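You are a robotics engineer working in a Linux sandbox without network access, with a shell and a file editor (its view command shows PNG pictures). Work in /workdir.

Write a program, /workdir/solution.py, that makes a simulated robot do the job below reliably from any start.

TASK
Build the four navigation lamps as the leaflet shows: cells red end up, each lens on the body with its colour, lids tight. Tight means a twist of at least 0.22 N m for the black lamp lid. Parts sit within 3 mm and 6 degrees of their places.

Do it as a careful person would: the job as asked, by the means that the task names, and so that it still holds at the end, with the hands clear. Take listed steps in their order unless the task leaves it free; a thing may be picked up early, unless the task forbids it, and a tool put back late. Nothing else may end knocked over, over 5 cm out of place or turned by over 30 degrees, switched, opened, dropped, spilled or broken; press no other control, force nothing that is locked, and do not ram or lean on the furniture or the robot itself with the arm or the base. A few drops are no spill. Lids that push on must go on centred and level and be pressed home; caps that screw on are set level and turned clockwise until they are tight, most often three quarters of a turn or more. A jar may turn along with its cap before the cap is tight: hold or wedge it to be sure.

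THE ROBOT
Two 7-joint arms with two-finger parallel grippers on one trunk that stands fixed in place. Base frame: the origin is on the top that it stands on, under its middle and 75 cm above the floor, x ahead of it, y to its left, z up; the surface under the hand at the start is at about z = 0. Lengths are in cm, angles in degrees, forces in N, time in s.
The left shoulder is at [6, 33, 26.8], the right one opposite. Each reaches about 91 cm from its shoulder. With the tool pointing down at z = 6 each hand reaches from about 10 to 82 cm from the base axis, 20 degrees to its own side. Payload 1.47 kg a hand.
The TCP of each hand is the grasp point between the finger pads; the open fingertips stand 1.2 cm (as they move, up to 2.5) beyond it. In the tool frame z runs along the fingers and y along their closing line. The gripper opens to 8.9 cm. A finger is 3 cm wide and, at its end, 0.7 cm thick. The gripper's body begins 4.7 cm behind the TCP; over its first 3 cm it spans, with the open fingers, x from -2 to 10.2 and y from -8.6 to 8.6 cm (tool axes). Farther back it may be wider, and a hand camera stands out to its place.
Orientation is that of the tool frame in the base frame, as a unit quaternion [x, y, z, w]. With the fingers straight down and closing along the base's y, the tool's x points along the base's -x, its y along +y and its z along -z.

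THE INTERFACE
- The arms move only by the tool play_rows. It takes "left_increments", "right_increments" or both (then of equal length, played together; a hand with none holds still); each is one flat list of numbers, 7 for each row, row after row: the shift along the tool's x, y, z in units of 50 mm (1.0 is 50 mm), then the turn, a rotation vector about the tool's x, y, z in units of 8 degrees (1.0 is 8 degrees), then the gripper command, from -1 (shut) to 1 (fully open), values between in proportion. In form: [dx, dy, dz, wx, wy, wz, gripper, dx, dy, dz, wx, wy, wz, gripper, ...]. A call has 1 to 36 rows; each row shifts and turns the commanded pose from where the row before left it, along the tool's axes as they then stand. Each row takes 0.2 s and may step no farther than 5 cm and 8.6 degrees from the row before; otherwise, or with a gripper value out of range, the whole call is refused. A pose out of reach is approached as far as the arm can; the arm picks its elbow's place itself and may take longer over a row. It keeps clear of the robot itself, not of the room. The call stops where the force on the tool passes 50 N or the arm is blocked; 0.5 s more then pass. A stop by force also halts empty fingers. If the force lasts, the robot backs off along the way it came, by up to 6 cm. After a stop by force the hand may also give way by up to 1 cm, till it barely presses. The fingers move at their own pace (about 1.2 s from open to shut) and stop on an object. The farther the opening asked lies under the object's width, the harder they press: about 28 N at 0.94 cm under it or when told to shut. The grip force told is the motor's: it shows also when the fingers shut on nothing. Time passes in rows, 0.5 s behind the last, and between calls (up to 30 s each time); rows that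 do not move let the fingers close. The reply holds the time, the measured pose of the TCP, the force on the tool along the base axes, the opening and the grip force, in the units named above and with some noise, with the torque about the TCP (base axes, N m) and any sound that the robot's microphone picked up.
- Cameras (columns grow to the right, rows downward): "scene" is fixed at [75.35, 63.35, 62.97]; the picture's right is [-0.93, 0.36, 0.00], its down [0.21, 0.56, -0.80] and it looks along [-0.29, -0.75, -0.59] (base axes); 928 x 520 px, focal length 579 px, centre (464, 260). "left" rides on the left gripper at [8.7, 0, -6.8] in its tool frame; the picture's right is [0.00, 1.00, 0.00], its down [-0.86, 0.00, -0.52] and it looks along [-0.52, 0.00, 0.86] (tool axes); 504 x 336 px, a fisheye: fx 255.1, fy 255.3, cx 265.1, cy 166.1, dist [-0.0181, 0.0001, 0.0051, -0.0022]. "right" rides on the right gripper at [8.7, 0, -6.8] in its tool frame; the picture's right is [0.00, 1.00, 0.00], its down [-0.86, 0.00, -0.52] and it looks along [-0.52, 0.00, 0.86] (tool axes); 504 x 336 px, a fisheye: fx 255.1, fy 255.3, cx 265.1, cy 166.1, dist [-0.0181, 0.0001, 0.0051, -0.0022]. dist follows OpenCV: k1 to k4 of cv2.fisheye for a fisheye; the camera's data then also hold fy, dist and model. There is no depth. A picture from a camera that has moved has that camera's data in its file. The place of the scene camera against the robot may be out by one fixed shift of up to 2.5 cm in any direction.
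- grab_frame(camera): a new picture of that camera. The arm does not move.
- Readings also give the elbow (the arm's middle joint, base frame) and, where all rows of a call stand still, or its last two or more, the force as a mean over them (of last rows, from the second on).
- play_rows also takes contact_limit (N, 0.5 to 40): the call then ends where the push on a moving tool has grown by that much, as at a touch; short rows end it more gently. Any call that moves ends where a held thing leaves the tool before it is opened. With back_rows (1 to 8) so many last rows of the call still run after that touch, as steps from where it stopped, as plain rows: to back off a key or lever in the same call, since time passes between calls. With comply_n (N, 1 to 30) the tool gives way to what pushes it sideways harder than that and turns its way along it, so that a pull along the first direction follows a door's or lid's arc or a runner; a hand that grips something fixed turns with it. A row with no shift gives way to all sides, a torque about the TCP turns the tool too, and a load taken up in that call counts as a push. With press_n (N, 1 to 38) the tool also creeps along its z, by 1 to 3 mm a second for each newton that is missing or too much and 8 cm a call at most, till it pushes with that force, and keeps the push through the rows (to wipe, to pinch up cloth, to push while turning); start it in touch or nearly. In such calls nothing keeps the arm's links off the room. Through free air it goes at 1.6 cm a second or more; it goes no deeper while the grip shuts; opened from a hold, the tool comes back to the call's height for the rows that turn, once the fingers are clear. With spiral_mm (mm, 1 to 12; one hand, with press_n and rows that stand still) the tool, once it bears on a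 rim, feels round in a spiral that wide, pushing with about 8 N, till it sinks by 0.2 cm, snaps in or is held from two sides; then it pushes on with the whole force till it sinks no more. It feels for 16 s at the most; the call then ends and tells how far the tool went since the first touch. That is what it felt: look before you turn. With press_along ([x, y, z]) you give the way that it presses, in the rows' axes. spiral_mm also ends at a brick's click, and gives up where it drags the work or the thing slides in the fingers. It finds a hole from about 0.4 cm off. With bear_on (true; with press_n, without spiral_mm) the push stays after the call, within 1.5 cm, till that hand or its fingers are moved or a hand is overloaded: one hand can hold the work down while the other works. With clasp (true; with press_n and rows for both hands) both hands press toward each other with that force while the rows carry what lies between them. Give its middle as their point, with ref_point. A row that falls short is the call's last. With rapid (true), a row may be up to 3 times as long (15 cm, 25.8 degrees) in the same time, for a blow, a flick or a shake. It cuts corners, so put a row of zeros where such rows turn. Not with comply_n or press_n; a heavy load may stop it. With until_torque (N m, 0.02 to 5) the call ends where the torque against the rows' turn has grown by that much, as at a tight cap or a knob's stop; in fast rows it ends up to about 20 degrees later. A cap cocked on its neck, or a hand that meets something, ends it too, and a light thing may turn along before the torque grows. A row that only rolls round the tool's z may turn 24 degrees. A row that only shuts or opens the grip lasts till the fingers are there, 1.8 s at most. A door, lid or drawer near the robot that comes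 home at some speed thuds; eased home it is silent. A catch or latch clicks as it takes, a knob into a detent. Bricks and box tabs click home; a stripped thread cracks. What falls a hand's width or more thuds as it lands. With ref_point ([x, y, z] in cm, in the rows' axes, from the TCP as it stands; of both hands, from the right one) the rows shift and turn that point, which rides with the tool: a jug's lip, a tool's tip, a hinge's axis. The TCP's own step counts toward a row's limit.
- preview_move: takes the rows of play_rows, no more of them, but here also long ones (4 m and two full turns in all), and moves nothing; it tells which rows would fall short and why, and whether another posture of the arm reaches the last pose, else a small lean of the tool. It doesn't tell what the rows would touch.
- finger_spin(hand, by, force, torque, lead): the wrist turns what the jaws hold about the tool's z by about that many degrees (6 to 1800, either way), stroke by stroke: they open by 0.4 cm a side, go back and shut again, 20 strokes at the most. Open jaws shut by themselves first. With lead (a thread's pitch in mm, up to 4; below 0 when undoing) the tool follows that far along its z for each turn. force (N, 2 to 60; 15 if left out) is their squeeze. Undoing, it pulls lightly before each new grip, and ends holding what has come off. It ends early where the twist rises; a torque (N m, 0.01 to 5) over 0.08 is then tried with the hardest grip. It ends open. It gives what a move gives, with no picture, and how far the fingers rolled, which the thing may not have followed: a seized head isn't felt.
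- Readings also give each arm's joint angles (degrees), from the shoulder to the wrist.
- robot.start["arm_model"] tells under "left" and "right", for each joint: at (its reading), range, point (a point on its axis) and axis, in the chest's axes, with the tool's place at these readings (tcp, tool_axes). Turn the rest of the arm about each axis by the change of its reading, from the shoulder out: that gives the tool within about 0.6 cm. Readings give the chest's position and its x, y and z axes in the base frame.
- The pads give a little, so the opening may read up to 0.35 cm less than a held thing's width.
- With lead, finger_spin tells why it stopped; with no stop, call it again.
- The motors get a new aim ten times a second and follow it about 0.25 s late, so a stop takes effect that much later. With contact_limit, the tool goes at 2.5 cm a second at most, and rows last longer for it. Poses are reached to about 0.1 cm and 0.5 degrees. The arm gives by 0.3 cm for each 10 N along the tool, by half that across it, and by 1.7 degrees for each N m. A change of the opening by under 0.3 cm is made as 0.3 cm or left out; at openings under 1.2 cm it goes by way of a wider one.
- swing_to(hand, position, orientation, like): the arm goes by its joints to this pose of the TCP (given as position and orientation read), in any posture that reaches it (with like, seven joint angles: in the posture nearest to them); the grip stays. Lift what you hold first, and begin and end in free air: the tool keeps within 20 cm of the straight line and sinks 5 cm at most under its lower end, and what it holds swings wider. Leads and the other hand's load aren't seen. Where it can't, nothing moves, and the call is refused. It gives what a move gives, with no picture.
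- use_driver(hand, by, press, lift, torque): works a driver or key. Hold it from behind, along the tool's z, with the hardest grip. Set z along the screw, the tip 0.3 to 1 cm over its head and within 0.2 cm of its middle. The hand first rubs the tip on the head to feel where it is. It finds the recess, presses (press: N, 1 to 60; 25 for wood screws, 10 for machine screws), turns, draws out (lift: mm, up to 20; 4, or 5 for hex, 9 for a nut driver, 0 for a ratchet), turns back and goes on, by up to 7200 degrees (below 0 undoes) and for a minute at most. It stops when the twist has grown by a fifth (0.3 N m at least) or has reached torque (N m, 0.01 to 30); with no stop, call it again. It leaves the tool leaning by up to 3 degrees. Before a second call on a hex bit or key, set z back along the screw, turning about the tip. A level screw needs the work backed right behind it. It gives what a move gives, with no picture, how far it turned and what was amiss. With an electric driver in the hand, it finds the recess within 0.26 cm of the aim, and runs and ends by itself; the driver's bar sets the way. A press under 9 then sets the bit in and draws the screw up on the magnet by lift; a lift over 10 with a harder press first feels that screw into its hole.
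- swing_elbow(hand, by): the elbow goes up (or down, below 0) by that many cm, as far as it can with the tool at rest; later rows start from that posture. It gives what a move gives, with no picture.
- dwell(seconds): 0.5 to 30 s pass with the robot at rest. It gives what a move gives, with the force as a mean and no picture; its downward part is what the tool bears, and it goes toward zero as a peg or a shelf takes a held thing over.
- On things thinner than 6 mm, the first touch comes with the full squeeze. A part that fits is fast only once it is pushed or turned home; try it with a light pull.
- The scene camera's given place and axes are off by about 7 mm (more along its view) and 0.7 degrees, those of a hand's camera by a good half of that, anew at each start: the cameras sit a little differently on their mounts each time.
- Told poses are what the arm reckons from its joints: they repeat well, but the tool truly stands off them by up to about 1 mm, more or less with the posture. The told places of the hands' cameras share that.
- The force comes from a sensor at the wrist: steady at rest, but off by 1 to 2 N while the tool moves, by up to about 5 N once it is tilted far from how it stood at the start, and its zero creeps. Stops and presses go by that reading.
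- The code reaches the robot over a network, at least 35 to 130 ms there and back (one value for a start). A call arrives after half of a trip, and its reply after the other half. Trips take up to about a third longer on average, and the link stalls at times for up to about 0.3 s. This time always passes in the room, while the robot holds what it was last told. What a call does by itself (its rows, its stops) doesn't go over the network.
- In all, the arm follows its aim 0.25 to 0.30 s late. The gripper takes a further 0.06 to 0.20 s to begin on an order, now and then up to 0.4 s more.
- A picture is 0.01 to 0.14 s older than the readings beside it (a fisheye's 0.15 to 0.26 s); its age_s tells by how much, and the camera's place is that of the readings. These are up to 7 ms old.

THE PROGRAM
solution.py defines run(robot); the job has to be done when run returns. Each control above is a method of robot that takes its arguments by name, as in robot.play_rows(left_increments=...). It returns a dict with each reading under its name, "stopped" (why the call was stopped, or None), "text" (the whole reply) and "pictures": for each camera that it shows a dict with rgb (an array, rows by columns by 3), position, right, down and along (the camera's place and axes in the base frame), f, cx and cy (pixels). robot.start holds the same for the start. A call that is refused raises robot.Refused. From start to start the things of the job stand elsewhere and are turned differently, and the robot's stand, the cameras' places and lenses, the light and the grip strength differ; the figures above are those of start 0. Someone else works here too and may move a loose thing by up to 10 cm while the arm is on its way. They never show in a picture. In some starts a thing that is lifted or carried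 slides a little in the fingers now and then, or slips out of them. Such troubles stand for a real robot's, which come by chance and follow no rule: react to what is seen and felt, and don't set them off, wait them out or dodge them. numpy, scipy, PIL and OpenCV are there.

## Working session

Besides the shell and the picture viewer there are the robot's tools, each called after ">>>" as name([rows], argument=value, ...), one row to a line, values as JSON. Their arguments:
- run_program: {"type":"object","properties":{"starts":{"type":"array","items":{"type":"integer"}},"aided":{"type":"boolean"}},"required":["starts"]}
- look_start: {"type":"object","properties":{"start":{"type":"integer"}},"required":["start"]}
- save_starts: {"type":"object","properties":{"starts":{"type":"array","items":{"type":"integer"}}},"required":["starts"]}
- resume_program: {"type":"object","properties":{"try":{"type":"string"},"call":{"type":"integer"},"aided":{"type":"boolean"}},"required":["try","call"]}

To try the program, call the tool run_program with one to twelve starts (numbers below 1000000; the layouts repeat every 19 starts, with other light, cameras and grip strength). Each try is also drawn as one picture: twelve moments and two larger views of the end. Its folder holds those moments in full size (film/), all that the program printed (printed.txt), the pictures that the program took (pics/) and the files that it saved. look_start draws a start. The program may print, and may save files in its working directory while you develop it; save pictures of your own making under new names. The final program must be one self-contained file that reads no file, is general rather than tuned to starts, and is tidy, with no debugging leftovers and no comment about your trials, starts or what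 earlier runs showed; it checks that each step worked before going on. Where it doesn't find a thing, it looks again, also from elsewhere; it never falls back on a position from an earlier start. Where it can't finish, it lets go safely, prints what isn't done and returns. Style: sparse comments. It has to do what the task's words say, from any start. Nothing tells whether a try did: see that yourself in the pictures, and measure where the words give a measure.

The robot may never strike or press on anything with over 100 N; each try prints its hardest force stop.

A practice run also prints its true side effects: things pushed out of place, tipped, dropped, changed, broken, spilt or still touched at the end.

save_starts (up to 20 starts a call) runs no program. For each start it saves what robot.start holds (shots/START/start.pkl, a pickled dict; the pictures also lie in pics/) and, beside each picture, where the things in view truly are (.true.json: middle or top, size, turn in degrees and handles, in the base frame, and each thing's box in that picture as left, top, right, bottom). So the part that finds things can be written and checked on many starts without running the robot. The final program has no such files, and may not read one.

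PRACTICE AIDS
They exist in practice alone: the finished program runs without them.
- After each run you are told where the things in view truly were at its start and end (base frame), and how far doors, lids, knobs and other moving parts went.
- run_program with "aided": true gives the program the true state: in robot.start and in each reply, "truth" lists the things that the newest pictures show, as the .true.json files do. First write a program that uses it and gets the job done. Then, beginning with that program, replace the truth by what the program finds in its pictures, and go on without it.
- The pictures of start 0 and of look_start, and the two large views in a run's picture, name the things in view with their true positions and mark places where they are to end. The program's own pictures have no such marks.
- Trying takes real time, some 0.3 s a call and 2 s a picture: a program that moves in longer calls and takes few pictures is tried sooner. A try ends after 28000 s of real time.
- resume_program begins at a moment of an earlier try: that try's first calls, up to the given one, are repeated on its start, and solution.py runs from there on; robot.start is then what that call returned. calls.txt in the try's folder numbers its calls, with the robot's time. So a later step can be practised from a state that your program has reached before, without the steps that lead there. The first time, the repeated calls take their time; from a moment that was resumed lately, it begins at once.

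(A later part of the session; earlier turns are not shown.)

View /tmp/ev_rest.png

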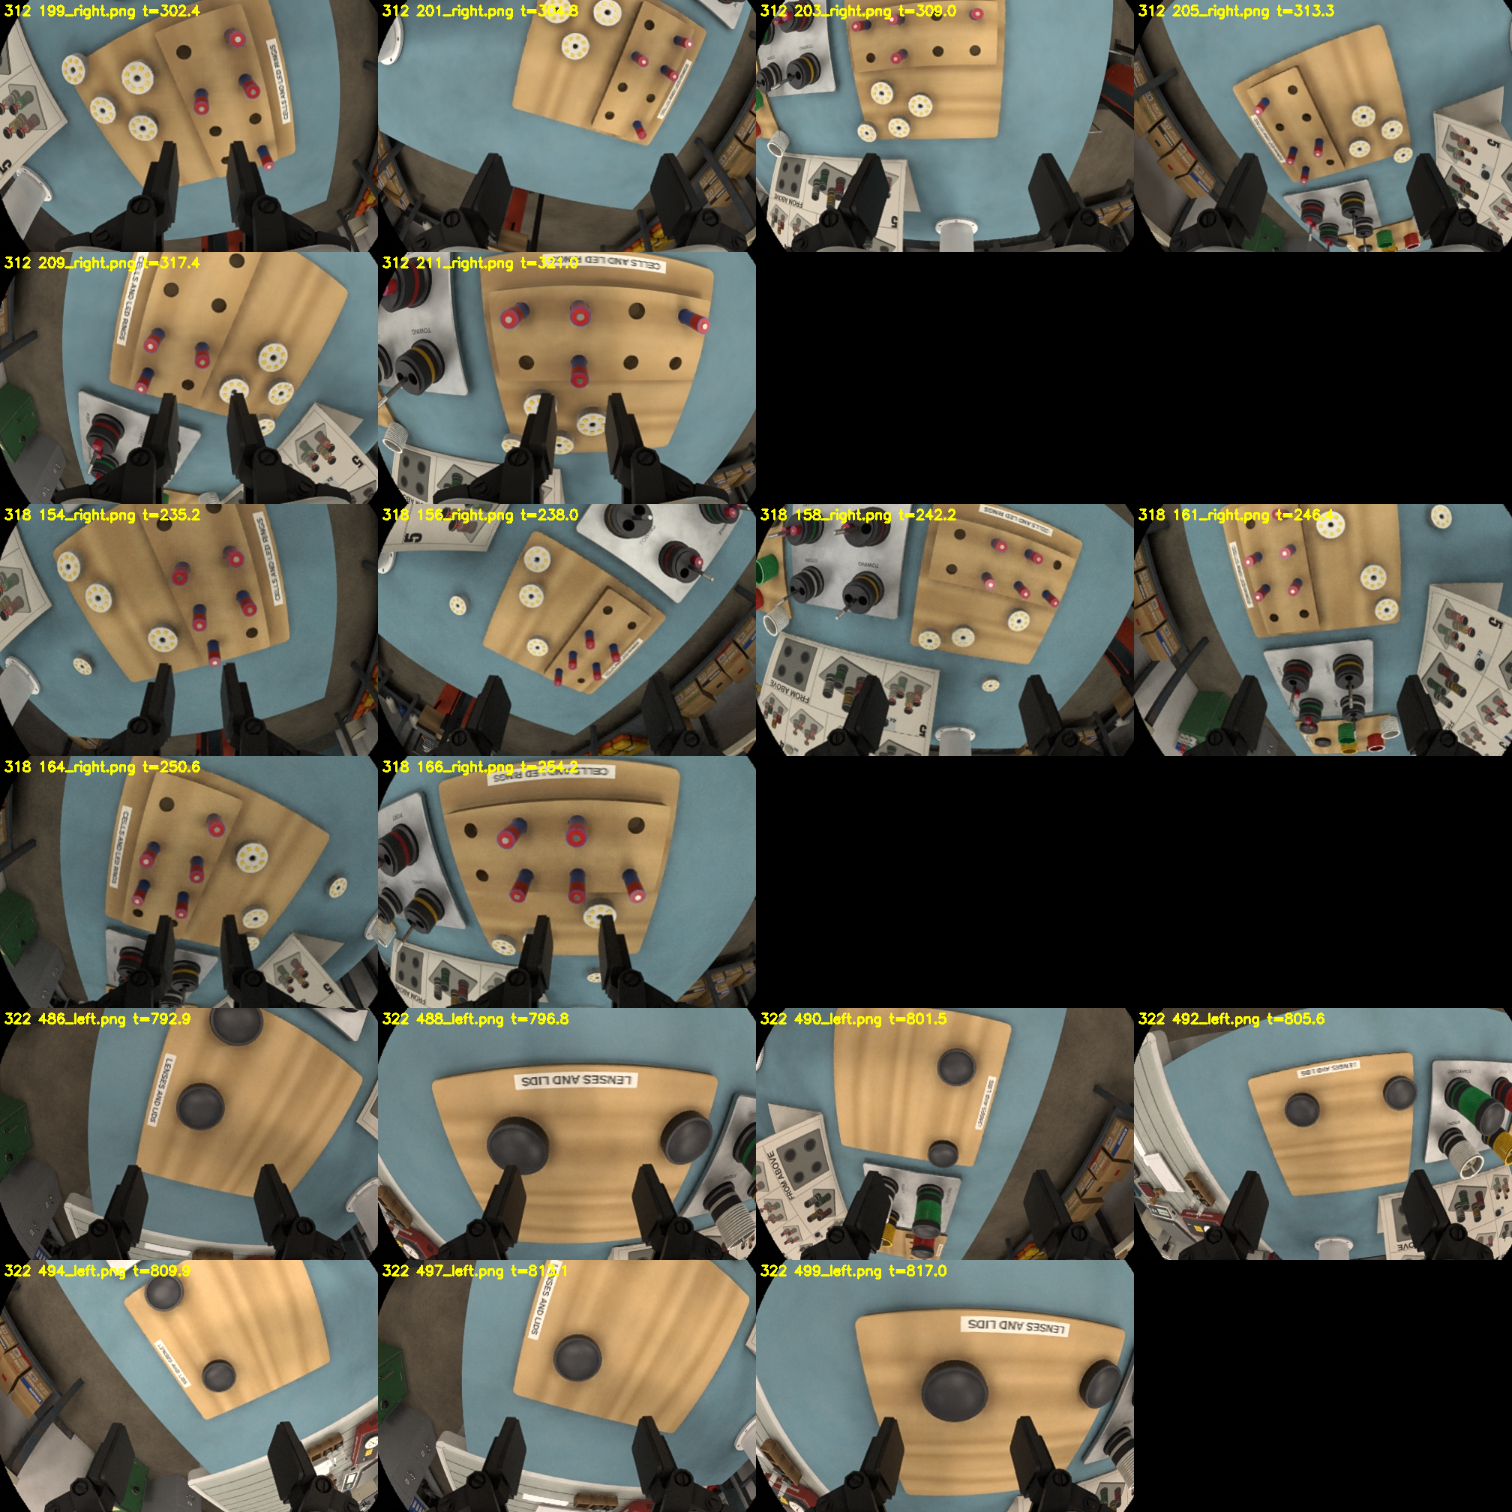

